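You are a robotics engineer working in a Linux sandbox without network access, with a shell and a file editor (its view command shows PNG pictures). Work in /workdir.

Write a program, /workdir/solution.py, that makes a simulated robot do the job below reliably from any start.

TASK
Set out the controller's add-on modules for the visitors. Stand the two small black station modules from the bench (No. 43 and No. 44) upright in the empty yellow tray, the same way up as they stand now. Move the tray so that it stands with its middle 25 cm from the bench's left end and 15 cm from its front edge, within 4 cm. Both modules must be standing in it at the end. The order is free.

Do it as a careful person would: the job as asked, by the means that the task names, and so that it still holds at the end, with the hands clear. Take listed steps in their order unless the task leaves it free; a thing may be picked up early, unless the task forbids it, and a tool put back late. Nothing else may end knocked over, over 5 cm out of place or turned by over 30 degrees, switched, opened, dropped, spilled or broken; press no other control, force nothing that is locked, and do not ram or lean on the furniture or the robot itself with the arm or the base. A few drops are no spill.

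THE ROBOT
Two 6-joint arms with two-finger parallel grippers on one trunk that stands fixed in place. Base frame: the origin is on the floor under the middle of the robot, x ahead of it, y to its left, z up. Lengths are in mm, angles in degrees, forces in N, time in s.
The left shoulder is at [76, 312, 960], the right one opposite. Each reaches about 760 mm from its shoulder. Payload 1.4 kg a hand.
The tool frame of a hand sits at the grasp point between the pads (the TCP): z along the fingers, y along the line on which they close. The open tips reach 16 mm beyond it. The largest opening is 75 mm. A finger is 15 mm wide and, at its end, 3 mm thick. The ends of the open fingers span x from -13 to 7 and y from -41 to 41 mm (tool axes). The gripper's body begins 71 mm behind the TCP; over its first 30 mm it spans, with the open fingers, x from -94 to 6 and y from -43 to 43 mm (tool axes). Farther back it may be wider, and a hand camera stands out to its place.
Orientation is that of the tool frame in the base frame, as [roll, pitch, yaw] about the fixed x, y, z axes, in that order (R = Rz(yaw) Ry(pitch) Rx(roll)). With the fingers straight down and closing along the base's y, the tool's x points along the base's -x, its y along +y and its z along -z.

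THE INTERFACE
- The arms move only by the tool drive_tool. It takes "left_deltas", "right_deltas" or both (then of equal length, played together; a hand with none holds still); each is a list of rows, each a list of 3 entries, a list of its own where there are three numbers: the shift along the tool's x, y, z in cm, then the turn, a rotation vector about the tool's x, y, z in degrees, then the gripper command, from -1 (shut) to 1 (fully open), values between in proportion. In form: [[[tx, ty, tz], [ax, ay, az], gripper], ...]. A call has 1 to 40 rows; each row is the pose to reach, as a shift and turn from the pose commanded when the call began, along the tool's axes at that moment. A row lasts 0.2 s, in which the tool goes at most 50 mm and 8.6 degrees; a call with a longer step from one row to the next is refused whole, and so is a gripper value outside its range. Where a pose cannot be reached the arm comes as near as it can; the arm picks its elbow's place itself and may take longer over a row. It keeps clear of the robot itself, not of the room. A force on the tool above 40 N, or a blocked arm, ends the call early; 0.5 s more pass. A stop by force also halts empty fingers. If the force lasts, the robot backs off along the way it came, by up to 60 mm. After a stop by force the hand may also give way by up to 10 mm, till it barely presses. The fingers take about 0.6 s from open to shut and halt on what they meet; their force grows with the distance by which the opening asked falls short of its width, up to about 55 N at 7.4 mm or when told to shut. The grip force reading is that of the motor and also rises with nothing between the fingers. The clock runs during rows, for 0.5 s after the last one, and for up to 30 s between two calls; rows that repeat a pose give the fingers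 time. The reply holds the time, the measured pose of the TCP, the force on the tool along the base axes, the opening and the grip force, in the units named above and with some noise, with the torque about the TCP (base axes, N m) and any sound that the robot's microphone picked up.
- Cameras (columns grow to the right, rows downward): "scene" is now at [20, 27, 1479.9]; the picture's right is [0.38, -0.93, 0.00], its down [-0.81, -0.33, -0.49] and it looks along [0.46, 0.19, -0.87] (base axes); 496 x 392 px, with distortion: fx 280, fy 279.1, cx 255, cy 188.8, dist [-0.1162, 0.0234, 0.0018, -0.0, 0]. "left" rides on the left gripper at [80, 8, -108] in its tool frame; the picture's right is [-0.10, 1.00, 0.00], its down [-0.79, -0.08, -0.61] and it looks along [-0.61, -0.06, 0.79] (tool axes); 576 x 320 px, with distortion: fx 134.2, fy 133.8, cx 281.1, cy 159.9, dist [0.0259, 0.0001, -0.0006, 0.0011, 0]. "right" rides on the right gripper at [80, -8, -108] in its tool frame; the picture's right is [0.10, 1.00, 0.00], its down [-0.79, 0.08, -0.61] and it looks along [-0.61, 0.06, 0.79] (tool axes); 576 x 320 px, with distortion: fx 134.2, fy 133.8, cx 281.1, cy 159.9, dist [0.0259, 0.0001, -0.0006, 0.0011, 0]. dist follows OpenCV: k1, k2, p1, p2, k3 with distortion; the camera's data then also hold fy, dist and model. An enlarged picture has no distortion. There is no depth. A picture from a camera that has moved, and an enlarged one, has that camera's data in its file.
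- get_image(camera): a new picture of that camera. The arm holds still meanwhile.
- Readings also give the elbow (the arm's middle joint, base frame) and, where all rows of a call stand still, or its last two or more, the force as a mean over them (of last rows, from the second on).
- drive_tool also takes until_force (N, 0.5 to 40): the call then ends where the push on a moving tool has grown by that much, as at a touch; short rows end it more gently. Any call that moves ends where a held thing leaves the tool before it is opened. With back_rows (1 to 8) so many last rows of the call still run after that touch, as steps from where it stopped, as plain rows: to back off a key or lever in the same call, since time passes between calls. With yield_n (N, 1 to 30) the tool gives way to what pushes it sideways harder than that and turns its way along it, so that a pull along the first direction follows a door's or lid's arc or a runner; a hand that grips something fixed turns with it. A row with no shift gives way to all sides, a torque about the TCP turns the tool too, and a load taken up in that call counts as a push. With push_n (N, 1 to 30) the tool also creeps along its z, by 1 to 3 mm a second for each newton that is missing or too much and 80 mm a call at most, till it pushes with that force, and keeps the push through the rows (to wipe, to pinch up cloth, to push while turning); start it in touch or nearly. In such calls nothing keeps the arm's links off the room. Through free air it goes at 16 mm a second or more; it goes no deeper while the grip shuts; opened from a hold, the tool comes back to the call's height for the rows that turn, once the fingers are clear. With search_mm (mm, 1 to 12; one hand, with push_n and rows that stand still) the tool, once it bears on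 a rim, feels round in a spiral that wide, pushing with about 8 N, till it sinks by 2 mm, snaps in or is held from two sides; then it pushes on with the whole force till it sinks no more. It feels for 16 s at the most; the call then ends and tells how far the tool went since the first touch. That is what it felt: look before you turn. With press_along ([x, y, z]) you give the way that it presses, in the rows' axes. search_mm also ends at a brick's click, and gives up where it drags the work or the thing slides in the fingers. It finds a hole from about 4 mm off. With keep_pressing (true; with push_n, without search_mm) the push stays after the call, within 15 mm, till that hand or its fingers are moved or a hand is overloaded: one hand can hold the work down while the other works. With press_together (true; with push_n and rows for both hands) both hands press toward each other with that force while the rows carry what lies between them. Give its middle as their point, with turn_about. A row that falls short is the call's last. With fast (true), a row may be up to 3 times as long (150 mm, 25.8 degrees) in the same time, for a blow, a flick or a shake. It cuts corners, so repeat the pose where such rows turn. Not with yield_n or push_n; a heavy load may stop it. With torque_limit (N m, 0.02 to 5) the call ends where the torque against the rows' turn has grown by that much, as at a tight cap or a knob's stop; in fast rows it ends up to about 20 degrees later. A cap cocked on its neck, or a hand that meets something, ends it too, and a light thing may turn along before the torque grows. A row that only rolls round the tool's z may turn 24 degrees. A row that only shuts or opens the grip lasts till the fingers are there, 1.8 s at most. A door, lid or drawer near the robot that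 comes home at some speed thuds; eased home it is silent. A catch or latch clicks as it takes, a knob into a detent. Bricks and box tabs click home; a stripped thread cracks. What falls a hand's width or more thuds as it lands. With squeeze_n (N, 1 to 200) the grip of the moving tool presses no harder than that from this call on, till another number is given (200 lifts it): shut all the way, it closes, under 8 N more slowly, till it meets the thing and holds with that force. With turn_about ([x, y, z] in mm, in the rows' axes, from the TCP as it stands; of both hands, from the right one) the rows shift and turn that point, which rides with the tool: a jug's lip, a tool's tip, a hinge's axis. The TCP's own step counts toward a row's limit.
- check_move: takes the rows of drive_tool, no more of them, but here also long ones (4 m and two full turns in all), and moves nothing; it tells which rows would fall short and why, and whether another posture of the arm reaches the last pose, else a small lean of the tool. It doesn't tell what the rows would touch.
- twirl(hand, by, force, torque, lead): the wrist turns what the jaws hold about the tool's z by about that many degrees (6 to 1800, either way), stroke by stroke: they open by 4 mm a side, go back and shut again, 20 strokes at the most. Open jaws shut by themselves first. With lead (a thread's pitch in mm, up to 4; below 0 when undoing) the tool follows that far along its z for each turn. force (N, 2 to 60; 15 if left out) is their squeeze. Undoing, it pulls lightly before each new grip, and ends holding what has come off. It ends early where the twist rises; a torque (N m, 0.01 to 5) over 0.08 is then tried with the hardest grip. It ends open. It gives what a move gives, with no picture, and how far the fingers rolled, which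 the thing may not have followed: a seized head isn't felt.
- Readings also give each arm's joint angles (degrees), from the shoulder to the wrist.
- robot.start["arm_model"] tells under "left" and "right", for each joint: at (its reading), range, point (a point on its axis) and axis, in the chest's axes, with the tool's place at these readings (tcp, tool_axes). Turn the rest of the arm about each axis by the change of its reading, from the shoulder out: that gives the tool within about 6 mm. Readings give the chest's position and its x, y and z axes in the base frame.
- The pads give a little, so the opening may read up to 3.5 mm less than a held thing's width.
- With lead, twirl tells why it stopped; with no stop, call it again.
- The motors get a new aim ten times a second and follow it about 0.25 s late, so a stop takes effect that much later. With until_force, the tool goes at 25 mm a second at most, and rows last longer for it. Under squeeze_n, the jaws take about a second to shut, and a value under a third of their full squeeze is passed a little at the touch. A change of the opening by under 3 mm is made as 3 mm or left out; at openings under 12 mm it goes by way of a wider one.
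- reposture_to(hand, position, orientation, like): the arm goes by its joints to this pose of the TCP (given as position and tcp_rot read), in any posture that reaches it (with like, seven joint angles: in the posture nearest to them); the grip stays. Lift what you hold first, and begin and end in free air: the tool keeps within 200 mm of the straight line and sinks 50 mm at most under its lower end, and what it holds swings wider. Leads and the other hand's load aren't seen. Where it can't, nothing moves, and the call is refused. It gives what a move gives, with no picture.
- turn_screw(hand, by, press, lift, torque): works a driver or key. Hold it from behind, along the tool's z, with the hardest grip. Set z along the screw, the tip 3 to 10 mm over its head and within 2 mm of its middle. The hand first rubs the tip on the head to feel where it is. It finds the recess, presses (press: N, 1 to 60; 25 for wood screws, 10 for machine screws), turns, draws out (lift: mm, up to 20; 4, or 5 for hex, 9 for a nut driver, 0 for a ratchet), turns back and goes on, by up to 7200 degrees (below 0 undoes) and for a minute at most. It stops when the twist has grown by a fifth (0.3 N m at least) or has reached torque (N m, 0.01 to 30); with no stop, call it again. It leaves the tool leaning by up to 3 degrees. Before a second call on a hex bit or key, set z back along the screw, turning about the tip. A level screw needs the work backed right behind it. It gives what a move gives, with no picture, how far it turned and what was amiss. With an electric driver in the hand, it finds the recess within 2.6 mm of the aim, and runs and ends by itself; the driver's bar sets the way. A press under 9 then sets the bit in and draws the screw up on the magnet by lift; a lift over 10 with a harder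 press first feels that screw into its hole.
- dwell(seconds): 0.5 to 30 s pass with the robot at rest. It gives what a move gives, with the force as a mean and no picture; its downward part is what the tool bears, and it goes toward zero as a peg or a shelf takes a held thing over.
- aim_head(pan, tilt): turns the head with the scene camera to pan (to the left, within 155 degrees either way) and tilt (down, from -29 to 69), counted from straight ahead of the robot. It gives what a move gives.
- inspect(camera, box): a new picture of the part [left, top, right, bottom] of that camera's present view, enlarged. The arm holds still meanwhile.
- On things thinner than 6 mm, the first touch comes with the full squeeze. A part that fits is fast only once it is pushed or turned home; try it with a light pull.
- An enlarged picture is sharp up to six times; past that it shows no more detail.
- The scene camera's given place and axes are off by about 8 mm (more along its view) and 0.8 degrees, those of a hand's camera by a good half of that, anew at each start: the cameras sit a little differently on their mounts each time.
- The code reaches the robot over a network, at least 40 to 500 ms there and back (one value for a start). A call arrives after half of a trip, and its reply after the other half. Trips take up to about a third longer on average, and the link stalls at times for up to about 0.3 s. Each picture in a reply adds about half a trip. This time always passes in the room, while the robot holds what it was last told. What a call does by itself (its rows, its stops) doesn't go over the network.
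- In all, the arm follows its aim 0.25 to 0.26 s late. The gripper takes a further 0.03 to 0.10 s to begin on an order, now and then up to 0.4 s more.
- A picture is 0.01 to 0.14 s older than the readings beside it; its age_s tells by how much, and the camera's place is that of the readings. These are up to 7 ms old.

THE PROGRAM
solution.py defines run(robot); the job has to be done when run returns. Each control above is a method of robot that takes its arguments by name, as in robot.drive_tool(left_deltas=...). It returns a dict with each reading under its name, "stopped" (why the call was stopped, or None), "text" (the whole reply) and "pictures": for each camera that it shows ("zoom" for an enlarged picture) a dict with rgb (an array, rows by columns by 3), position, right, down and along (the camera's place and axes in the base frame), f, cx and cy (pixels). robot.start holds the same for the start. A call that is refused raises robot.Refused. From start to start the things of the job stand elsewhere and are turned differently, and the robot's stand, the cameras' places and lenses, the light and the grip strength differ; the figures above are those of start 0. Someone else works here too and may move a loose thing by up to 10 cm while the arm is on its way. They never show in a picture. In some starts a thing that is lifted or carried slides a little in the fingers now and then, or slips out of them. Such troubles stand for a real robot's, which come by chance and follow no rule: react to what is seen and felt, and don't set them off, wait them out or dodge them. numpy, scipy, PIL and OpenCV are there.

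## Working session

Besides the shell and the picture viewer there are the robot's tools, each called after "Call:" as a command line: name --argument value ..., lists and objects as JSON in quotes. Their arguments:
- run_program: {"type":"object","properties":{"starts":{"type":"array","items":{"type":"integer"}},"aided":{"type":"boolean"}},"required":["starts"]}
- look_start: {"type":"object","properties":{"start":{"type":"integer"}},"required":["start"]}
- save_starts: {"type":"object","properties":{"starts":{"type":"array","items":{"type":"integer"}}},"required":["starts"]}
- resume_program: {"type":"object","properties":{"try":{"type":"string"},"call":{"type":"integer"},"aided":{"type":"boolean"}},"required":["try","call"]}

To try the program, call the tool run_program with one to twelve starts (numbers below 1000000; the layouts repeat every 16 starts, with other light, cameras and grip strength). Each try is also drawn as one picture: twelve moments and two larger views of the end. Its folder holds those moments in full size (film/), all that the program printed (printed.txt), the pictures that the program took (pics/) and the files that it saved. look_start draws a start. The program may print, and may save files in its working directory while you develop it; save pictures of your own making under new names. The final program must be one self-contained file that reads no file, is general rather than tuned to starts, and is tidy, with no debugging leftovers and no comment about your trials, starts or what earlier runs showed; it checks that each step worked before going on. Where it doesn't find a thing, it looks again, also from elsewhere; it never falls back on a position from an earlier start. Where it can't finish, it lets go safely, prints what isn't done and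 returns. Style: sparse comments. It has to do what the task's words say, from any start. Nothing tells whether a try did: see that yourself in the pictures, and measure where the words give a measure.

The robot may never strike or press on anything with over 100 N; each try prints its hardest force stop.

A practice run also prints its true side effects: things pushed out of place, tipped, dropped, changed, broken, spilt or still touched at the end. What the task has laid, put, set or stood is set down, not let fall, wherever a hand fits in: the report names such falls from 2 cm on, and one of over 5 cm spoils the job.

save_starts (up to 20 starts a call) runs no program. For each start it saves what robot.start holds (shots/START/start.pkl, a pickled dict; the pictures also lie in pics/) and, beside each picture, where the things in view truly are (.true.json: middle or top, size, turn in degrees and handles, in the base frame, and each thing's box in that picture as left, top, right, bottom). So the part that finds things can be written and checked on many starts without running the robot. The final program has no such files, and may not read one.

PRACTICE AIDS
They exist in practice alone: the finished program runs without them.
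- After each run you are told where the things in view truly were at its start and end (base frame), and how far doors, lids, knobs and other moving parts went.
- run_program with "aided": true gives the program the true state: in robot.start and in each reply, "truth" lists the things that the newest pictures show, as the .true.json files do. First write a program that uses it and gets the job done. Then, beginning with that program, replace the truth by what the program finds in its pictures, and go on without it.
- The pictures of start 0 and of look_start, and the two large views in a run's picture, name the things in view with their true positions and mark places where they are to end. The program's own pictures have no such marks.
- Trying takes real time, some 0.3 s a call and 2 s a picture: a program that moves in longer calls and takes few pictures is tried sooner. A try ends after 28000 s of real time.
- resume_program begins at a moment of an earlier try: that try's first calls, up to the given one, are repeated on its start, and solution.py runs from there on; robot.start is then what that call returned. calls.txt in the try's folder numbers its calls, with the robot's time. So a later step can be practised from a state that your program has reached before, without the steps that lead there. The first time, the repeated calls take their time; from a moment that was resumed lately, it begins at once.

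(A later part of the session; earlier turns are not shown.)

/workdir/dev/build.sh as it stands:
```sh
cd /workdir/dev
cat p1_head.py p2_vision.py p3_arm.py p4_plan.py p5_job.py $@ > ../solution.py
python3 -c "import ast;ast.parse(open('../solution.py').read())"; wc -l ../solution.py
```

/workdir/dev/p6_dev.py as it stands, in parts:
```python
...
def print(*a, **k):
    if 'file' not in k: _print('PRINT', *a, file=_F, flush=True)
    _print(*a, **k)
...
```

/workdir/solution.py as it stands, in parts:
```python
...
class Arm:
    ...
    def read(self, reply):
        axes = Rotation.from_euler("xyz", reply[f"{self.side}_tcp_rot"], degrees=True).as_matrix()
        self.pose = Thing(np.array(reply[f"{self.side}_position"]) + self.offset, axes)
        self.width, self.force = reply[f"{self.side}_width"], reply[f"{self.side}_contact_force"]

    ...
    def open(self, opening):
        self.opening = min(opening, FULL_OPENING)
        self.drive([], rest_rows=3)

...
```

```bash
cd /workdir && sed -n 470,1060p solution.py
```

```text
def hand_yaw(pose):
    return heading(pose.axes[:, 1]) - 90


def between(a, b, share):
    return Thing(a.centre + share * (b.centre - a.centre), turn(share * turn_vector(b.axes @ a.axes.T)) @ a.axes)


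def zoom_on(robot, camera, view, points, near):
    """An enlarged picture of some points, given a full view of the camera."""
    pixels = view.project(points)
    size = np.array(view.usable.shape[::-1])
    low = np.clip(pixels.min(0), 0, size - 30)
    high = np.clip(pixels.max(0), low + 30, size)
    reply = robot.inspect(camera=camera, box=[int(v) for v in (*low, *high)])
    return View(reply["pictures"]["zoom"], near)


class Arm:
    def __init__(self, robot, side):
        self.robot, self.side = robot, side
        self.offset = np.zeros(3)
        self.read(robot.start)
        self.aim = self.pose
        self.opening = FULL_OPENING
        self.held_width = np.inf
        self.failed_at = []
        self.mount, self.mount_score = np.zeros(3), 0.5
        self.first_pose = self.pose
        self.first_view = View(robot.start["pictures"][side], self.pose.centre)

        model = robot.start["arm_model"][side]
        joints = np.array(model["point"]) + robot.start["chest position"]
        roll_axis = np.array(model["axis"][6])
        wrist = joints[6] + roll_axis * ((joints[5] - joints[6]) @ roll_axis)
        self.base = np.r_[joints[0][:2], joints[1][2]]
        self.shoulder = flat_distance(joints[1], joints[0])
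        self.links = np.linalg.norm(np.diff([joints[1], joints[3], joints[4], wrist], axis=0), axis=1)
        self.wrist = self.pose.to_local(wrist)
        self.bend_limit = model["range"][4][1] - model["at"][4] + self.posture(self.pose)[1]
        self.roll_limit = model["range"][6][1]
        outward = np.sign(self.base[1])
        self.rest = Thing(self.base + [130, 180 * outward, 70], hand_axes(35 * outward, 3))

    def read(self, reply):
        axes = Rotation.from_euler("xyz", reply[f"{self.side}_tcp_rot"], degrees=True).as_matrix()
        self.pose = Thing(np.array(reply[f"{self.side}_position"]) + self.offset, axes)
        self.width, self.force = reply[f"{self.side}_width"], reply[f"{self.side}_contact_force"]

    def register(self, shift):
        """Shift the arm's readings so that they agree with what the head sees."""
        self.offset, self.base = self.offset + shift, self.base + shift
        self.pose, self.aim, self.rest = (pose.shifted(shift) for pose in (self.pose, self.aim, self.rest))

    def posture(self, pose):
        """The reach left over at a pose, and the wrist's bend and roll there."""
        upper, fore, drop = self.links
        wrist = pose.to_world(self.wrist) - self.base
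        plane = turn([0, 0, heading(wrist)])
        axes, wrist = plane.T @ pose.axes, wrist @ plane
        pitch = np.arctan2(axes[2, 2], axes[0, 2])
        out, up = wrist[0] - drop * np.cos(pitch) - self.shoulder, wrist[2] - drop * np.sin(pitch)
        span = np.hypot(out, up)
        forearm = np.arctan2(up, out) - np.arccos(np.clip((fore ** 2 + span ** 2 - upper ** 2) / (2 * fore * span), -1, 1))
        roll = np.arccos(np.clip(axes[:, 0] @ [np.sin(pitch), 0, -np.cos(pitch)], -1, 1))
        return upper + fore - span, np.degrees(forearm - pitch), np.degrees(roll)

    def margin(self, *poses):
        """Roughly how many mm the tightest of these poses is inside the arm's limits."""
        return min(min(spare - 4, 4 * (self.bend_limit - 1 - bend), 2 * (self.roll_limit - 3 - roll))
                   for spare, bend, roll in map(self.posture, poses))

    def drive(self, poses, step=30.0, rest_rows=0, **options):
        """Go through poses; False if the robot ended the move early."""
        way, last = [], self.aim
        for pose in poses:
            angle = np.linalg.norm(turn_vector(pose.axes @ last.axes.T))
            count = int(np.ceil(max(np.linalg.norm(pose.centre - last.centre) / step, angle / min(7.5, step / 3), 0.1)))
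            way += [between(last, pose, (i + 1) / count) for i in range(count)]
            last = pose
        way += [last] * rest_rows
        grip = float(2 * self.opening / FULL_OPENING - 1)
        for first in range(0, len(way), 40):
            part = way[first:first + 40]
            rows = [[(self.aim.to_local(pose.centre) / 10).tolist(), turn_vector(self.aim.axes.T @ pose.axes).tolist(), grip]
                    for pose in part]
            reply = self.robot.drive_tool(**{f"{self.side}_deltas": rows}, **options)
            self.read(reply)
            self.aim = part[-1]
            if "left the tool" in reply["text"]:
                self.held_width = np.inf
            astray = np.linalg.norm(self.pose.centre - self.aim.centre) > 50
            if reply["stopped"] or "out of reach" in reply["text"] or astray:
                self.aim = self.pose
                return False
        return True

    def move(self, poses, step=30.0, **options):
        if not self.drive(poses, step, **options):
            raise Setback(f"the {self.side} arm's move ended early")

    @property
    def held_up(self):
        return self.pose.centre[2] - self.aim.centre[2]

    def allowing_for_lag(self, target):
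        return target.shifted(np.clip(self.aim.centre - self.pose.centre, -18, 18))

    def settle(self, target, tolerance=4.0):
        """Bring the reading to a target in spite of the joints' friction."""
        for _ in range(3):
            self.move([self.allowing_for_lag(target)], 15)
            if flat_distance(target.centre, self.pose.centre) < tolerance and abs(target.centre[2] - self.pose.centre[2]) < 7:
                break

    def lower(self, target):
        """Come straight down on a target from above without overshooting it."""
        for above in (14, 0, 0):
            if self.pose.centre[2] > target.centre[2] + above + 2:
                self.move([self.allowing_for_lag(target.shifted(above * UP))], 8)
            if self.held_up > 20:
                break
        if self.pose.centre[2] > target.centre[2] + 7 or flat_distance(self.pose.centre, target.centre) > 9:
            raise Setback("something is in the fingers' way")

    def set_down(self, target):
        """Lower what is held till the hand no longer follows; False if that happens too early.

        The joints are soft, so this presses with a few newtons only."""
        for above in (38, 16):
            if self.pose.centre[2] > target.centre[2] + above + 6 and self.held_up < 15:
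                if not self.drive([self.allowing_for_lag(target.shifted(above * UP))], 7):
                    return False
        for _ in range(14):
            before = self.pose.centre[2]
            if not self.drive([self.aim.shifted(-7 * UP)], 4):
                break
            if self.pose.centre[2] > before - 2.5 and self.held_up > (15 if self.force[2] > 3.5 else 26):
                self.drive([self.aim.shifted((self.held_up - 8) * UP)], 10)
                break
        return self.pose.centre[2] < target.centre[2] + 18

    def lift(self, height, step=10.0):
        """Go straight up till the reading is at least at a height."""
        self.move([self.aim.at_height(max(height + 8, self.aim.centre[2]))], step)
        for _ in range(2):
            if self.pose.centre[2] < height - 3:
                self.move([self.aim.shifted((height - self.pose.centre[2]) * UP)], step)

    def swing(self, target):
        """Travel through free air on an arc round the shoulder."""
        ends = []
        for pose in (self.aim, target):
            bearing = heading(pose.centre - self.base)
            yaw = bearing + wrap(hand_yaw(pose) - bearing)
            ends.append((np.array([bearing, yaw]), Thing((pose.centre - self.base) @ turn([0, 0, bearing]),
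                                                         turn([0, 0, -yaw]) @ pose.axes)))
        (angles_a, a), (angles_b, b) = ends
        count = int(max(np.linalg.norm(target.centre - self.aim.centre) / 32, np.abs(angles_b - angles_a).max() / 6)) + 2
        way = []
        for share in np.linspace(0, 1, count + 1)[1:]:
            bearing, yaw = angles_a + share * (angles_b - angles_a)
            pose = between(a, b, share)
            pose = Thing(self.base + turn([0, 0, bearing]) @ pose.centre, turn([0, 0, yaw]) @ pose.axes)
            nearer = [pose.shifted(-back * turn([0, 0, bearing])[:, 0]) for back in range(0, 120, 8)]
            way.append(next((near for near in nearer if self.margin(near) > 2), pose))
        self.move(way, 45)

    def grip(self, force):
        self.opening = 0.0
        self.drive([], rest_rows=3, squeeze_n=force)
        self.held_width = self.width

    @property
    def holding(self):
        return self.opening == 0 and self.width > max(0.6, 0.3 * self.held_width)

    def open(self, opening):
        self.opening = min(opening, FULL_OPENING)
        self.drive([], rest_rows=3)

    def park(self):
        if np.linalg.norm(self.pose.centre - self.rest.centre) < 25:
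            return
        if self.pose.centre[2] < BENCH_Z + HOVER - 10:
            self.drive([self.aim.at_height(BENCH_Z + HOVER + 8)], 12)
        self.opening = FULL_OPENING
        try:
            self.swing(self.rest)
        except Setback:
            self.drive([self.aim.shifted(50 * UP + 0.1 * (self.base - self.aim.centre))], 15)
            angles = Rotation.from_matrix(self.rest.axes).as_euler("xyz", degrees=True)
            self.read(self.robot.reposture_to(hand=self.side, position=(self.rest.centre - self.offset).tolist(),
                                              orientation=angles.tolist()))
            self.aim = self.pose

    def zoom(self, points):
        wanted = self.first_pose.to_world(self.pose.to_local(points))
        return zoom_on(self.robot, self.side, self.first_view, wanted, points.mean(0))

    def calibrate(self, bench):
        """Measure the hand's camera against the open fingers, with bare wood behind them."""
        for along, enough in ((0, 0.8), (-90, 0.75), (60, 0.7), (-180, 0.6)):
            if self.mount_score > enough:
                return
            place = bench.to_world([60, bench.to_local(self.base)[1] + along, HOVER + 10])
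            self.swing(Thing(place, hand_axes(along / 3 - 15, 5)))
            view = self.zoom(self.pose.to_world(corners([-22, -60, -18], [14, 60, 22])))
            mount, score = fit_mount(view, self.pose.shifted(-self.offset), self.width)
            if score > self.mount_score:
                self.mount, self.mount_score = mount, score

    def look(self, points):
        return self.own(self.zoom(points))

    def own(self, view):
        """Put a view of the hand's camera where it truly sits on the hand, and blank out the fingers."""
        view.origin = view.origin + self.offset + self.pose.axes @ self.mount
        view.pivot = self.pose.centre
        view.usable[view.mask([view.project(self.pose.to_world(p)) for p in finger_parts(self.width)], 3)] = 0
        return view


# ---------------------------------------------------------------- planning

@dataclass
class Scene:
    bench: Thing
    tray: Thing
    modules: list
    clutter: list

    @property
    def goal(self):
        return self.bench.to_world([FROM_FRONT_EDGE, -FROM_LEFT_END, 0])

    @property
    def middle(self):
        """A place on the bench that both arms reach well."""
        return self.in_front_of([0, 0, 0])

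    @property
    def placed(self):
        return [module for module in self.modules if module.upright and in_tray(module.centre, self.tray) and not module.dropped]

    @property
    def waiting(self):
        return [module for module in self.modules if module not in self.placed]

    @property
    def tray_placed(self):
        return flat_distance(self.tray.centre, self.goal) < GOAL_TOLERANCE / 2

    def in_front_of(self, place):
        return self.bench.to_world([95, self.bench.to_local(place)[1], 0])

    def floor(self, place):
        return BENCH_Z + (TRAY_WALL if in_tray(place, self.tray) else 0)

    def solids(self, but):
        return tray_walls(self.tray) + module_boxes([module for module in self.modules if module is not but])

    def with_module(self, module, placed):
        return replace(self, modules=[placed if other is module else other for other in self.modules])

    def with_tray(self, tray, but=None):
        return replace(self, tray=tray, modules=[
            module.riding(self.tray, tray) if module is not but and in_tray(module.centre, self.tray) else module
            for module in self.modules])


@dataclass
class ModuleGrasp:
    arm: Arm
    axis: int
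    point: tuple
    yaw: float
    tilt: float
    slack: float

    @property
    def span(self):
        return MODULE_SPAN[self.axis]

    def on(self, module):
        """The hand's pose with the pads across one axis of a module and the tips clear of the ground."""
        yaw = self.yaw + wrap(2 * (heading(module.axes[:, self.axis]) - 90 - self.yaw)) / 2
        axes, across = hand_axes(yaw, self.tilt), module.axes[:, self.axis]
        axes = turn(np.degrees(np.cross(axes[:, 1], across) * (axes[:, 1] @ across))) @ axes
        centre = module.to_world(self.point) - axes @ PAD
        ground = module.centre[2] - rest_height(MODULE_PARTS, module.axes)
        centre[2] = max(centre[2], ground + TIP_GAP + rest_height(finger_parts(self.span, FINGER_CUTS[:2]), axes))
        return Thing(centre, axes)


@dataclass
class ModuleTouch:
    arm: Arm
    axes: np.ndarray

    def on(self, module):
        """The hand's pose with the fingertips on top of a module."""
        top = module.centre + rest_height(MODULE_PARTS[:1], -module.axes) * UP
        return Thing(top - self.axes @ TIP, self.axes)


@lru_cache(maxsize=None)
def hand_points(opening):
    """Points on the fingers, the gripper's body and its camera, in the tool frame."""
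    zs, fars, thicks = np.array(FINGER_CUTS[::-1], float).T
    points = []
    for z in (16, 10, 4, -2, -8, -15, -23, -32, -42, -55):
        far, thick = np.interp(z, zs, fars), np.interp(z, zs, thicks)
        for x in np.linspace(far, FINGER_NEAR_EDGE, 2 + int(-far / 8)):
            points += [[x, side * (opening / 2 + y), z] for side in (1, -1) for y in (0, thick)]
    return np.r_[points, HAND_BODY]


def clearance(points, boxes):
    """The least gap to some boxes of points that come straight down from above."""
    least = 1000.0
    for pose, half in boxes:
        local = pose.to_local(points)
        local[:, 2] = np.maximum(local[:, 2], 0)
        beyond = np.abs(local) - half
        least = min(least, (np.linalg.norm(np.maximum(beyond, 0), axis=1) + np.minimum(beyond.max(1), 0)).min())
    return least


def tray_walls(tray):
    walls = []
    for axis, side in itertools.product((0, 1), (1, -1)):
        across = np.eye(3)[axis]
        middle = across * side * (TRAY_HALF - TRAY_WALL / 2)
        walls.append((Thing(tray.to_world(middle), tray.axes), np.where(across, TRAY_WALL / 2, TRAY_HALF)))
    return walls


def module_boxes(modules, parts=MODULE_PARTS):
    boxes = []
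    for module in modules:
        points = module.to_world(np.concatenate(parts))
        pose, half = bounding_box(points)
        boxes.append((pose.at_height(BENCH_Z), np.r_[half, points[:, 2].max() - BENCH_Z]))
    return boxes


def nearby(boxes, place, distance):
    return [box for box in boxes if clearance(place[None], [box]) < distance]


def shortfall(value, wanted):
    return max(0.0, 1 - value / wanted) ** 2


def reach_cost(arm, hand):
    margin = arm.margin(hand, hand.at_height(BENCH_Z + HOVER))
    failures = sum(flat_distance(hand.centre, pose.centre) < 40 and np.sum(hand.axes * pose.axes) > 2.75
                   for pose in arm.failed_at)
    return 6 * shortfall(margin, 45) + 2 * failures ** 3 if margin > 4 else np.inf


def room_cost(hand, points, solids, clutter, least_gap=3.0):
    headroom = hand.to_world(HAND_BODY)[:, 2].min() - BENCH_Z
    points = hand.to_world(points)
    gap = clearance(points, solids + [ROBOT_DECK])
    if gap < least_gap or headroom < 3:
        return np.inf
    return 16 * shortfall(gap, 20) + 4 * shortfall(headroom, 16) + min(4 * shortfall(clearance(points, clutter), 14), 12)


def module_grasps(arms, scene, module, tilts):
    """Every way to take a module, cheapest first. Tight and off-centre holds serve where room is short."""
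    solids, fin = scene.solids(but=module), module_boxes([module], MODULE_PARTS[1:2])
    if not in_tray(module.centre, scene.tray):
        solids.append((scene.tray, TRAY_HALF))
    found = []
    for arm, axis, side, tilt in itertools.product(arms, range(3), (90, -90), tilts):
        if abs(module.axes[2, axis]) > 0.25:
            continue
        best = (np.inf, None)
        for (oddness, point), slack in itertools.product(MODULE_HOLDS[axis], (PICK_SLACK, 16, 9)):
            grasp = ModuleGrasp(arm, axis, point, heading(module.axes[:, axis]) + side, tilt, slack)
            cost = oddness + (PICK_SLACK - slack) * 0.7 + ((tilt - 15) / 22) ** 2
            if cost >= best[0]:
                continue
            hand, points = grasp.on(module), hand_points(grasp.span + slack)
            cost += reach_cost(arm, hand)
            if cost == np.inf:
                break
            if axis == 2 and clearance(hand.to_world(points), fin) < 1:
                continue
            jaws = np.outer(np.linspace(-0.5, 0.5, 30), [0, grasp.span + slack, 0]) + TIP
            cost += room_cost(hand, np.r_[points, jaws], solids, scene.clutter, least_gap=0.3)
            if cost < best[0]:
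                best = (cost, grasp)
        if best[1]:
            found.append(best)
    return sorted(found, key=lambda item: item[0])


def tray_spots(tray):
    """Places on the tray's floor; the ends of its middle line leave most room for the rest."""
    return [(abs(abs(x) - 28) / 12 + abs(y) / 12, tray.to_world([x, y, TRAY_WALL - TRAY_HALF[2]]))
            for x in (-28, 28, -38, 38, -14, 14, 0) for y in (0, -18, 18)]


def bench_spots(scene, module, towards):
    """Free places along the bench's front, cheapest near a given place."""
    boxes = [(scene.tray, TRAY_HALF)] + scene.clutter + scene.solids(but=module)
    spots = scene.bench.to_world(grid(np.arange(70, 191, 30), np.arange(-1100, -100, 30), 0).reshape(-1, 3))
    costs = [flat_distance(spot, towards) / 100 + 10 * shortfall(clearance(spot[None], boxes), 80) for spot in spots]
    return [(costs[i], spots[i]) for i in np.argsort(costs)[:16]]


def best_release(scene, module, grasp, hand, spots, pose_cost, pitch=0.0):
    """Where to set a module down, given how it sits in the hand: the cost and the module's pose."""
    pitched = turn(-pitch * hand.axes[:, 1]) @ module.axes
    height = rest_height(MODULE_PARTS, pitched)
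    body = np.r_[MODULE_PARTS[0], MODULE_PARTS[0] * [1, 0.33, 1]]
    points = np.r_[hand_points(grasp.span + RELEASE_SLACK), hand.to_local(module.to_world(body))]
    solids = scene.solids(but=module)
    best = (np.inf, None)
    for swing in sorted(range(-170, 181, 10), key=abs):
        axes = turn([0, 0, swing]) @ pitched
        for spot_cost, spot in spots:
            placed = Thing(spot + height * UP, axes)
            cost = spot_cost + abs(swing) / 150 + pose_cost(placed)
            if cost >= best[0]:
                continue
            target = hand.riding(module, placed)
            cost += reach_cost(grasp.arm, target)
            if cost < best[0]:
                cost += room_cost(target, points, solids, scene.clutter)
            if cost < best[0]:
                best = (cost, placed)
    return best


def release_in_tray(scene, module, grasp, hand):
    return best_release(scene, module, grasp, hand, tray_spots(scene.tray),
                        lambda placed: abs(wrap(4 * (placed.yaw - scene.tray.yaw))) / 200)


def cheapest(grasps, release):
    """The grasp and release that cost least together."""
    best = (np.inf, None, None)
    for cost, grasp in grasps:
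        if cost >= best[0]:
            break
        more, placed = release(grasp)
        if cost + more < best[0]:
            best = (cost + more, grasp, placed)
    return best


def plan_into_tray(arms, scene, module):
    return cheapest(module_grasps(arms, scene, module, range(0, 46, 5)),
                    lambda grasp: release_in_tray(scene, module, grasp, grasp.on(module)))


def plan_on_bench(arms, scene, module, taker, towards):
    """How to put a module elsewhere on the bench, the same way up, so that one arm can take it well."""
    def awkward(placed):
        way = taker.base - placed.centre
        if placed.upright:
            askew = wrap(2 * (heading(placed.axes[:, 1]) - heading(way))) / 2
        else:
            askew = wrap(heading(placed.axes[:, 2]) - heading(way))
        return (askew / 35) ** 2 + (max(0, np.hypot(*way[:2]) - 440) / 40) ** 2

    spots = bench_spots(scene, module, towards)
    return cheapest(module_grasps(arms, scene, module, range(-10, 51, 5)),
                    lambda grasp: best_release(scene, module, grasp, grasp.on(module), spots, awkward))


def settling(axes):
    """How many turns from upright a module comes to rest, and by what angle it tips there."""
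    angles = np.degrees(np.arccos(np.clip([stance[2] @ axes[2] for stance in STANCES], -1, 1)))
    return TURNS_TO_UPRIGHT[angles.argmin()], angles.min()


def plan_righting(arms, scene, module):
    """How to turn a fallen module nearer to upright by pitching the hand."""
    spots = {arm: bench_spots(scene, module, arm.base + [370, 0, 0]) for arm in arms}
    tilts = (-35, -28, -7, 3, 13, 33, 43, 50)

    def label_hidden(placed):
        return 0 if placed.upright else (wrap(heading(placed.axes[:, 2]) - heading(-placed.centre)) / 55) ** 2

    def release(grasp):
        hand, best = grasp.on(module), (np.inf, None)
        for tilt in tilts:
            turns, angle = settling(turn((grasp.tilt - tilt) * hand.axes[:, 1]) @ module.axes)
            if turns < settling(module.axes)[0] and angle < 23:
                cost, placed = best_release(scene, module, grasp, hand, spots[grasp.arm], label_hidden, tilt - grasp.tilt)
                best = min(best, (cost + (angle / 6) ** 2, placed), key=lambda item: item[0])
        return best

    return cheapest(module_grasps(arms, scene, module, tilts), release)


def plan_drag(arms, scene, module):
    """How to slide a module that is hemmed in towards free room."""
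    solids = scene.solids(but=module)
    body = module.to_world(MODULE_PARTS[0])
    shifts = [turn([0, 0, angle]) @ [length, 0, 0] for angle in range(0, 360, 20) for length in (20, 32)]
    shift = max(shifts, key=lambda shift: sum(min(clearance(body + share * shift, solids), 25) for share in (0.3, 0.6, 1))
                - 0.3 * flat_distance(module.centre + shift, scene.middle))

    def cost(touch):
        return sum(reach_cost(touch.arm, hand) + room_cost(hand, hand_points(0), solids, scene.clutter)
                   for hand in (touch.on(module), touch.on(module.shifted(shift))))

    touch = min((ModuleTouch(arm, hand_axes(heading(module.centre - arm.base) + yaw, tilt))
                 for yaw in sorted(range(-100, 101, 20), key=abs) for tilt in (20, 10, 30, 0, 40) for arm in arms), key=cost)
    return cost(touch), touch, module.shifted(shift)


def tray_way(tray, end, swing, bow, count):
    """Poses of the tray on a bowed way, gentle at both ends."""
    shares = (1 - np.cos(np.linspace(0, np.pi, count + 1)[1:])) / 2
    shift = np.r_[end[:2] - tray.centre[:2], 0]
    return [Thing(tray.centre + s * shift + 4 * s * (1 - s) * bow, turn([0, 0, s * swing]) @ tray.axes) for s in shares]


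def tray_grasps(arms, scene):
    """Every way to pinch a wall of the tray, cheapest first."""
    tray, walls = scene.tray, tray_walls(scene.tray)
    found = []
    for index, (wall, _) in enumerate(walls):
        along = tray.axes[:, 1 - index // 2]
        solids = walls[:index] + walls[index + 1:] + module_boxes(scene.modules)
        for arm, offset, side, tilt in itertools.product(arms, (0, -18, 18, -36, 36), (0, 180), range(0, 46, 5)):
            axes = hand_axes(heading(along) + side, tilt)
            height = BENCH_Z + TRAY_WALL + TIP_GAP + 3 + rest_height(finger_parts(0, FINGER_CUTS[:2]), axes)
            hand = Thing(wall.centre + offset * along - axes @ PAD, axes).at_height(height)
            cost = reach_cost(arm, hand) + (offset / 22) ** 2 + ((tilt - 18) / 25) ** 2 + (0.4 if index < 2 else 0)
            if cost < np.inf:
                cost += room_cost(hand, hand_points(TRAY_OPENING), solids, scene.clutter)
            if cost < np.inf:
                found.append((cost, (arm, hand)))
    return sorted(found, key=lambda item: item[0])


def plan_tray(arms, scene, ends, swings=range(-120, 121, 15)):
    """How to carry the tray to the cheapest of some places: the cost, (arm, grasp) and (end, swing, bow)."""
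    tray = scene.tray
    modules = module_boxes([module for module in scene.modules if not in_tray(module.centre, tray)])
    floor = grid(np.linspace(-1, 1, 11) * TRAY_HALF[0], np.linspace(-1, 1, 9) * TRAY_HALF[1], -5).reshape(-1, 3)

    def gaps(poses, boxes):
        return [clearance(pose.to_world(floor), nearby(boxes, pose.centre, 125)) for pose in poses]

    ways = []
    for (cost, end), swing, bow in itertools.product(ends, swings, (0, 35, 70)):
        way = (end, swing, -bow * scene.bench.axes[:, 0])
        poses = tray_way(tray, *way, 8)
        to_modules = gaps(poses, modules)
        if min(to_modules) < min(12, to_modules[0]):
            continue
        crowding = [shortfall(gap, 25) for gap in np.minimum(to_modules, gaps(poses, scene.clutter))]
        overhang = shortfall(min(scene.bench.to_local(pose.centre)[0] for pose in poses[2:]) - 40, 50)
        cost += 2 * sum(crowding) + 6 * crowding[-1] + 8 * overhang + abs(swing) / 120 + bow / 100
        ways.append((cost, way, poses))
    ways.sort(key=lambda item: item[0])

    def carry(grasp):
        arm, hand = grasp
        best = (np.inf, None)
        for cost, way, poses in ways:
            if cost >= min(best[0], 40):
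                break
            last = hand.riding(tray, poses[-1])
            cost += reach_cost(arm, last)
            if cost < best[0] and arm.margin(*(hand.riding(tray, pose).shifted(2 * TRAY_LIFT * UP) for pose in poses)) > 10:
                cost += room_cost(last, hand_points(TRAY_OPENING), modules, scene.clutter)
                if cost < best[0]:
                    best = (cost, way)
        return best

    return cheapest(tray_grasps(arms, scene) if ways else [], carry)


# ---------------------------------------------------------------- the job

def around(place, radius):
    return corners([-radius, -radius, 0], [radius, radius, 40]) + [place[0], place[1], BENCH_Z]
```

```bash
cd /workdir && sed -n 1055,1447p solution.py
```

```text
# ---------------------------------------------------------------- the job

def around(place, radius):
    return corners([-radius, -radius, 0], [radius, radius, 40]) + [place[0], place[1], BENCH_Z]


def hide_walls(view, tray, place):
    """Blank out those walls of the tray that stand between the camera and a place."""
    for wall, half in tray_walls(tray):
        across = np.argmin(half)
        if wall.to_local(view.origin)[across] * wall.to_local(place)[across] < 0 and clearance(place[None], [(wall, half)]) < 110:
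            view.usable[view.mask([view.project(wall.to_world(corners(-half, half)))], 2)] = 0


def on_level(view, thing, z):
    """A thing moved along the line of sight to its known height."""
    sight = thing.centre - view.origin
    return thing.shifted(sight * (z - thing.centre[2]) / sight[2])


def viewpoints(robot, arms):
    """Views of the bench from one place after another, each with a way to enlarge a part of it."""
    for pan in (7, 25, -15):
        robot.aim_head(pan=pan, tilt=56)
        view = View(robot.get_image(camera="scene")["pictures"]["scene"], (500, 0))
        yield view, lambda points: zoom_on(robot, "scene", view, points, points.mean(0))
    for arm in arms:
        for bearing in np.sign(arm.base[1]) * np.array([0, -35]):
            arm.swing(Thing(arm.base + turn([0, 0, bearing]) @ [420, 0, 30], hand_axes(bearing, 5)))
            yield arm.own(View(robot.get_image(camera=arm.side)["pictures"][arm.side], arm.pose.centre)), arm.look
        arm.park()


def find_modules(view, enlarge, scene, places):
    for place in places:
        if sum(module.upright and module.score > 1.05 for module in scene.modules) == 2:
            break
        if any(flat_distance(place, module.centre) < 20 for module in scene.modules):
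            continue
        close = enlarge(around(place, 60))
        hide_walls(close, scene.tray, place)
        module = fit_module(close, place, scene.floor(place), 18)
        if module:
            module = on_level(close, module, scene.floor(module.centre) + rest_height(MODULE_PARTS, module.axes))
            if all(flat_distance(module.centre, other.centre) > 18 for other in scene.modules):
                scene.modules = sorted(scene.modules + [module], key=lambda found: -found.score)[:2]


def survey(robot, arms):
    for arm in arms:
        arm.park()
    scene = Scene(None, None, [], None)
    overview = None
    for view, enlarge in viewpoints(robot, arms):
        overview = overview or view
        scene.bench = scene.bench or find_bench(view)
        guess = guess_tray(view)
        if not scene.bench or not (guess or scene.tray):
            continue
        close = enlarge(around((guess or scene.tray).centre, 115))
        if not scene.tray:
            tray, _ = fit_tray(close, guess, 25)
            if not tray:
                continue
            scene.tray = on_level(close, tray, BENCH_Z + TRAY_HALF[2])
        inside = [place for place in guess_modules(close, scene.bench) if in_tray(place, scene.tray)]
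        find_modules(view, enlarge, scene, inside + guess_modules(view, scene.bench)[:8])
        if len(scene.modules) == 2:
            scene.clutter = find_clutter(overview, scene.bench, scene.tray, scene.modules)
            for arm in arms:
                arm.park()
            return scene
    raise Setback("the bench's corner, the tray and both modules were not all found")


def lost(arm, name):
    arm.register(-arm.offset)
    return Setback(f"the {name} is not where it was")


def see_tray(arm, tray, held=None):
    """The tray as the hand's camera sees it, and the turn by which the hand is off level."""
    for radius in (40, 125):
        view = arm.look(around(tray.centre, radius + 90))
        if held:
            view.usable[view.mask([view.project(held.to_world(1.35 * np.concatenate(MODULE_PARTS)))], 3)] = 0
        seen, lean = fit_tray(view, tray, radius, 4)
        if seen and (seen.score > 0.8 or radius > 100):
            return seen, lean
    return None, None


def home_on_module(arm, scene, module, radius):
    """Find a module with the hand's camera and register the arm to it; False if it is not seen."""
    view = arm.look(around(module.centre, radius + 35))
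    hide_walls(view, scene.tray, module.centre)
    seen = fit_module(view, module.centre, scene.floor(module.centre), radius, [module.axes], 2)
    if not seen:
        return False
    turned = wrap(2 * turn_vector(seen.axes @ module.axes.T)[2]) / 2
    if abs(turned) > 22 or np.linalg.norm(module.centre - seen.centre) > 1.2 * radius:
        return False
    arm.register(module.centre - seen.centre)
    module.axes = turn([0, 0, turned]) @ module.axes
    return True


def approach_module(scene, module, grasp, opening):
    """Bring the hand over a module. In the tray it may be hidden, and then the tray is the guide."""
    arm = grasp.arm
    arm.calibrate(scene.bench)
    arm.swing(grasp.on(module).at_height(BENCH_Z + HOVER))
    guided = False
    if clearance(module.centre[None], [(scene.tray, TRAY_HALF)]) < 50:
        seen, _ = see_tray(arm, scene.tray)
        if not seen or flat_distance(seen.centre, scene.tray.centre) > 50:
            raise lost(arm, "tray")
        arm.register(scene.tray.centre - seen.centre)
        guided = in_tray(module.centre, scene.tray)
    for radius, height, tolerance in ((20 if guided else 42, 42, 7), (15, 34, 4)):
        if not home_on_module(arm, scene, module, radius) and not guided:
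            raise lost(arm, "module")
        arm.opening = opening
        arm.settle(grasp.on(module).shifted(height * UP), tolerance)


def drag_module(scene, module, touch, placed):
    arm = touch.arm
    approach_module(scene, module, touch, FULL_OPENING)
    arm.open(4)
    if not arm.set_down(touch.on(module)):
        raise Setback("something is in the fingers' way")
    arm.move([arm.aim.riding(module, placed)], 6)
    arm.lift(BENCH_Z + HOVER)


def take_module(scene, module, grasp):
    """Pick a module up; gives the hand's pose at which it took hold."""
    arm = grasp.arm
    approach_module(scene, module, grasp, grasp.span + grasp.slack)
    arm.lower(grasp.on(module))
    home_on_module(arm, scene, module, 12)
    if np.linalg.norm(grasp.on(module).centre - arm.pose.centre) > 4:
        arm.move([arm.allowing_for_lag(grasp.on(module))], 5)
    arm.grip(25)
    if not -4 < arm.width - grasp.span < 2.2:
        if arm.holding and in_tray(module.centre, scene.tray):
            arm.move([arm.aim.shifted((scene.tray.at_height(module.centre[2] + 16).centre - module.centre) / 3)], 5)
        arm.open(max(arm.width, grasp.span) + grasp.slack)
        raise Setback("the fingers did not close squarely on the module")
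    hand = arm.pose.shifted(arm.pose.to_local(module.centre)[1] * arm.pose.axes[:, 1])
    arm.lift(hand.centre[2] + MODULE_LIFT)
    return hand


def release_module(grasp, target):
    """Set the held module down; False if something is in its way."""
    arm = grasp.arm
    arrived = arm.set_down(target)
    if not arm.holding:
        raise Setback("the module slipped out of the fingers")
    if arrived:
        arm.open(grasp.span + RELEASE_SLACK)
    arm.lift(BENCH_Z + HOVER if arrived else target.centre[2] + MODULE_LIFT)
    return arrived


def release_on_bench(scene, module, grasp, hand, placed):
    """Set the held module down as planned, or else near where it came from."""
    _, back = best_release(scene, module, grasp, hand, bench_spots(scene, module, module.centre), lambda _: 0)
    for pose in filter(None, (placed, back, module)):
        target = hand.riding(module, pose)
        grasp.arm.swing(target.shifted((MODULE_LIFT + 6) * UP))
        if release_module(grasp, target):
            return
    raise Setback("no free place was found for the module")


def module_onto_bench(scene, module, grasp, placed):
    release_on_bench(scene, module, grasp, take_module(scene, module, grasp), placed)


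def module_into_tray(scene, module, grasp, placed):
    arm = grasp.arm
    hand = take_module(scene, module, grasp)
    arm.swing(hand.riding(module, placed).at_height(arm.aim.centre[2] - 3))
    for _ in range(5):
        if not arm.holding:
            raise Setback("the module slipped out of the fingers")
        seen, _ = see_tray(arm, scene.tray, module.riding(hand, arm.pose))
        if not seen:
            break
        placed, scene = placed.riding(scene.tray, seen), scene.with_tray(seen, but=module)
        if reach_cost(arm, hand.riding(module, placed)) == np.inf:
            _, placed = release_in_tray(scene, module, grasp, hand)
            if not placed:
                break
        target = hand.riding(module, placed)
        if flat_distance(target.centre, arm.pose.centre) > 8 or abs(wrap(hand_yaw(target) - hand_yaw(arm.pose))) > 6:
            arm.settle(target.shifted((MODULE_LIFT - TRAY_WALL) * UP))
        elif release_module(grasp, target):
            return
    release_on_bench(scene, module, grasp, hand, None)
    raise Setback("the module could not be lowered into the tray")


def take_tray(scene, arm, hand):
    tray = scene.tray
    arm.calibrate(scene.bench)
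    arm.opening = TRAY_OPENING
    arm.swing(hand.at_height(BENCH_Z + HOVER))
    for height, leeway in ((76, 45), (68, 15)):
        seen, lean = see_tray(arm, tray)
        if not seen or flat_distance(seen.centre, tray.centre) > leeway or abs(wrap(seen.yaw - tray.yaw)) > 15:
            raise lost(arm, "tray")
        arm.register(tray.centre - seen.centre)
        pinch = hand.riding(tray, replace(seen, centre=tray.centre))
        along = np.cross(pinch.axes[:, 1], UP)
        pinch.axes = turn(-(turn_vector(lean) @ along) * along) @ pinch.axes
        if arm.margin(pinch) < 0:
            raise Setback("the tray is out of reach this way")
        arm.settle(pinch.at_height(BENCH_Z + height))
    arm.lower(pinch)
    arm.grip(40)
    if not arm.holding or arm.width > 2.5 * TRAY_WALL:
        arm.open(TRAY_OPENING)
        raise Setback("the fingers missed the tray's wall")


def release_tray(arm, inward, height):
    """Set the far edge down first, then press the tray flat in a light grip, so that it cannot drop."""
    arm.move([replace(arm.aim, axes=turn(3 * np.cross(UP, inward)) @ arm.aim.axes)], 4)
    for _ in range(2):
        arm.set_down(arm.aim.at_height(height + 3))
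        if not arm.holding:
            raise Setback("the tray slipped out of the fingers")
        arm.grip(5)
    arm.open(TRAY_OPENING - 8)
    arm.lift(BENCH_Z + HOVER)


def carry_tray(scene, grasp, way):
    arm, tray = grasp[0], scene.tray
    take_tray(scene, *grasp)
    hand = Thing(arm.pose.centre, arm.aim.axes)
    arm.lift(hand.centre[2] + TRAY_LIFT, 5)
    lifted = hand.at_height(arm.aim.centre[2] - 3)
    count = int(max(flat_distance(way[0], tray.centre) / 12, abs(way[1]) / 3)) + 3
    arm.move([lifted.riding(tray, pose) for pose in tray_way(tray, *way, count)])
    release_tray(arm, arm.aim.axes[:, 1] * np.sign(hand.to_local(tray.centre)[1]), hand.centre[2])


@dataclass
class Step:
    cost: float
    action: partial = None
    after: Scene = None


def module_step(action, scene, module, plan, penalty=0):
    cost, grasp, placed = plan
    return Step(cost + penalty, partial(action, scene, module, grasp, placed), scene.with_module(module, placed))


def tray_step(scene, plan):
    cost, grasp, way = plan
    return Step(cost, partial(carry_tray, scene, grasp, way), way and scene.with_tray(tray_way(scene.tray, *way, 1)[0]))


def nearest_arm(arms, thing):
    return min(arms, key=lambda arm: flat_distance(arm.base, thing.centre))


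def aside_step(arms, scene, module, penalty):
    arm = nearest_arm(arms, module)
    return module_step(module_onto_bench, scene, module, plan_on_bench(arms, scene, module, arm, arm.base + [400, 0, 0]), penalty)


def direct_steps(arms, scene):
    """Steps that each do a part of the job."""
    for module in scene.waiting:
        yield module_step(module_into_tray, scene, module, plan_into_tray(arms, scene, module))
    if not scene.tray_placed:
        yield tray_step(scene, plan_tray(arms, scene, [(0, scene.goal), (1.5, scene.goal - 10 * scene.bench.axes[:, 0])]))


def detours(arms, scene):
    """Steps that only bring things within easier reach."""
    taker = nearest_arm(arms, scene.tray)
    for module in scene.waiting:
        yield module_step(module_onto_bench, scene, module, plan_on_bench(arms, scene, module, taker, scene.middle))
        yield module_step(drag_module, scene, module, plan_drag(arms, scene, module), 10)
    ends = [(abs(along) / 60, scene.middle + along * scene.bench.axes[:, 1]) for along in (0, -70, 70)]
    yield tray_step(scene, plan_tray(arms, scene, ends))


def rescues(arms, scene, module):
    """Steps that bring a fallen module nearer to being set down properly."""
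    if module.upright:
        yield module_step(module_into_tray, scene, module, plan_into_tray(arms, scene, module))
    else:
        yield module_step(module_onto_bench, scene, module, plan_righting(arms, scene, module))
    yield aside_step(arms, scene, module, 18)


def room_makers(arms, scene, module):
    """Steps after which a fallen module may be easier to take, with the cost of taking it then."""
    arm, index = nearest_arm(arms, module), scene.modules.index(module)
    steps = [aside_step(arms, scene, scene.modules[1 - index], 0)]
    if flat_distance(module.centre, scene.tray.centre) < 160:
        ends = [(0, scene.in_front_of(arm.base + [0, along, 0])) for along in (0, -90, 90)]
        steps += [tray_step(scene, plan_tray(arms, scene, ends, [swing])) for swing in range(-90, 91, 30)]
    for step in steps:
        if step.cost < np.inf:
            more = min(rescue.cost for rescue in rescues(arms, step.after, step.after.modules[index]))
            yield replace(step, cost=step.cost / 2 + more + 12)
    yield module_step(drag_module, scene, module, plan_drag(arms, scene, module), 52)


def best_course(arms, steps, limit=np.inf):
    """The step by way of which the job is finished most cheaply, with the cost of all that follows."""
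    best = Step(np.inf)
    for step in steps:
        cost = step.cost
        if cost < limit and left_to_do(step.after):
            cost += best_course(arms, direct_steps(arms, step.after), limit - cost).cost
        if cost < limit:
            best, limit = replace(step, cost=cost), cost - 0.3
    return best


def easiest(steps):
    step = min(steps, key=lambda step: step.cost)
    if step.cost == np.inf:
        raise Setback("no way was found to reach what is left")
    return step


def next_step(arms, scene):
    fallen = [module for module in scene.modules if module.dropped or not module.upright]
    if fallen:
        steps = [step for module in fallen for step in rescues(arms, scene, module)]
        if min(step.cost for step in steps) > 36:
            steps += [step for module in fallen for step in room_makers(arms, scene, module)]
        return easiest(steps)
    direct = list(direct_steps(arms, scene))
    best = best_course(arms, direct)
    if best.cost <= 12:
        return best
    indirect = [replace(step, cost=step.cost + 5) for step in detours(arms, scene)]
    best = min(best, best_course(arms, indirect, best.cost), key=lambda step: step.cost)
    return best if best.action else easiest(direct + indirect)


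def let_go(arm):
    if arm.holding:
        arm.set_down(arm.pose.at_height(BENCH_Z + 22))
    if arm.opening == 0:
        arm.open(arm.width + RELEASE_SLACK)


def left_to_do(scene):
    tasks = [f"{len(scene.waiting)} of the modules still to be stood in the tray"] if scene.waiting else []
    return tasks + ([] if scene.tray_placed else ["the tray is not at its place"])


def note_drop(scene, set_down):
    """A module that stands in the tray without having been set down there fell in, and is set down anew."""
    if len(scene.placed) > len(set_down):
        max(scene.placed, key=lambda new: sum(flat_distance(new.centre, old.centre) for old in set_down)).dropped = True


def run(robot):
    arms = [Arm(robot, "left"), Arm(robot, "right")]
    tasks, set_down = ["nothing is done"], []
    for steps_left in range(MOST_STEPS, -1, -1):
        try:
            scene = survey(robot, arms)
            note_drop(scene, set_down)
            tasks, set_down = left_to_do(scene), scene.placed
            if not tasks or not steps_left:
                break
            step = next_step(arms, scene)
            step.action()
            set_down = step.after.placed
        except (Setback, robot.Refused) as trouble:
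            print(f"Looking again: {trouble}.")
            for arm in arms:
                arm.failed_at.append(arm.pose)
                let_go(arm)
    for arm in arms:
        arm.park()
    print(f"Not done: {'; '.join(tasks)}." if tasks else "Done.")
```

```bash
cd /workdir && sh dev/build.sh && python3 -m pyflakes solution.py 2>&1 | head; python3 - <<'E'
import ast,re,collections
src=open('/workdir/solution.py').read()
t=ast.parse(src)
names=set()
for n in ast.walk(t):
    if isinstance(n,(ast.FunctionDef,ast.ClassDef)): names.add(n.name)
for n in t.body:
    if isinstance(n,ast.Assign):
        for x in ast.walk(n.targets[0]):
            if isinstance(x,ast.Name): names.add(x.id)
    if isinstance(n,(ast.Import,ast.ImportFrom)):
        for a in n.names: names.add(a.asname or a.name)
for n in ast.walk(t):
    if isinstance(n,ast.Attribute) and isinstance(n.ctx,ast.Store): names.add(n.attr)
c=collections.Counter(re.findall(r'\w+',src))
print('unused:',[n for n in names if c[n]<2])
print([l for l in src.splitlines() if re.search(r'\bopen\(|pickle|imwrite|truth|\.save',l)])
E
md5sum solution.py; ls runs | tail -3
```

```text
1447 ../solution.py
python3.13: No module named pyflakes
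unused: []
['    def open(self, opening):', '    arm.open(4)', '        arm.open(max(arm.width, grasp.span) + grasp.slack)', '        arm.open(grasp.span + RELEASE_SLACK)', '        arm.open(TRAY_OPENING)', '    arm.open(TRAY_OPENING - 8)', '        arm.open(arm.width + RELEASE_SLACK)']
d1be7bbfcd6df192974b4d7f41f61939  solution.py
030_start53
030_start54
030_start55
```

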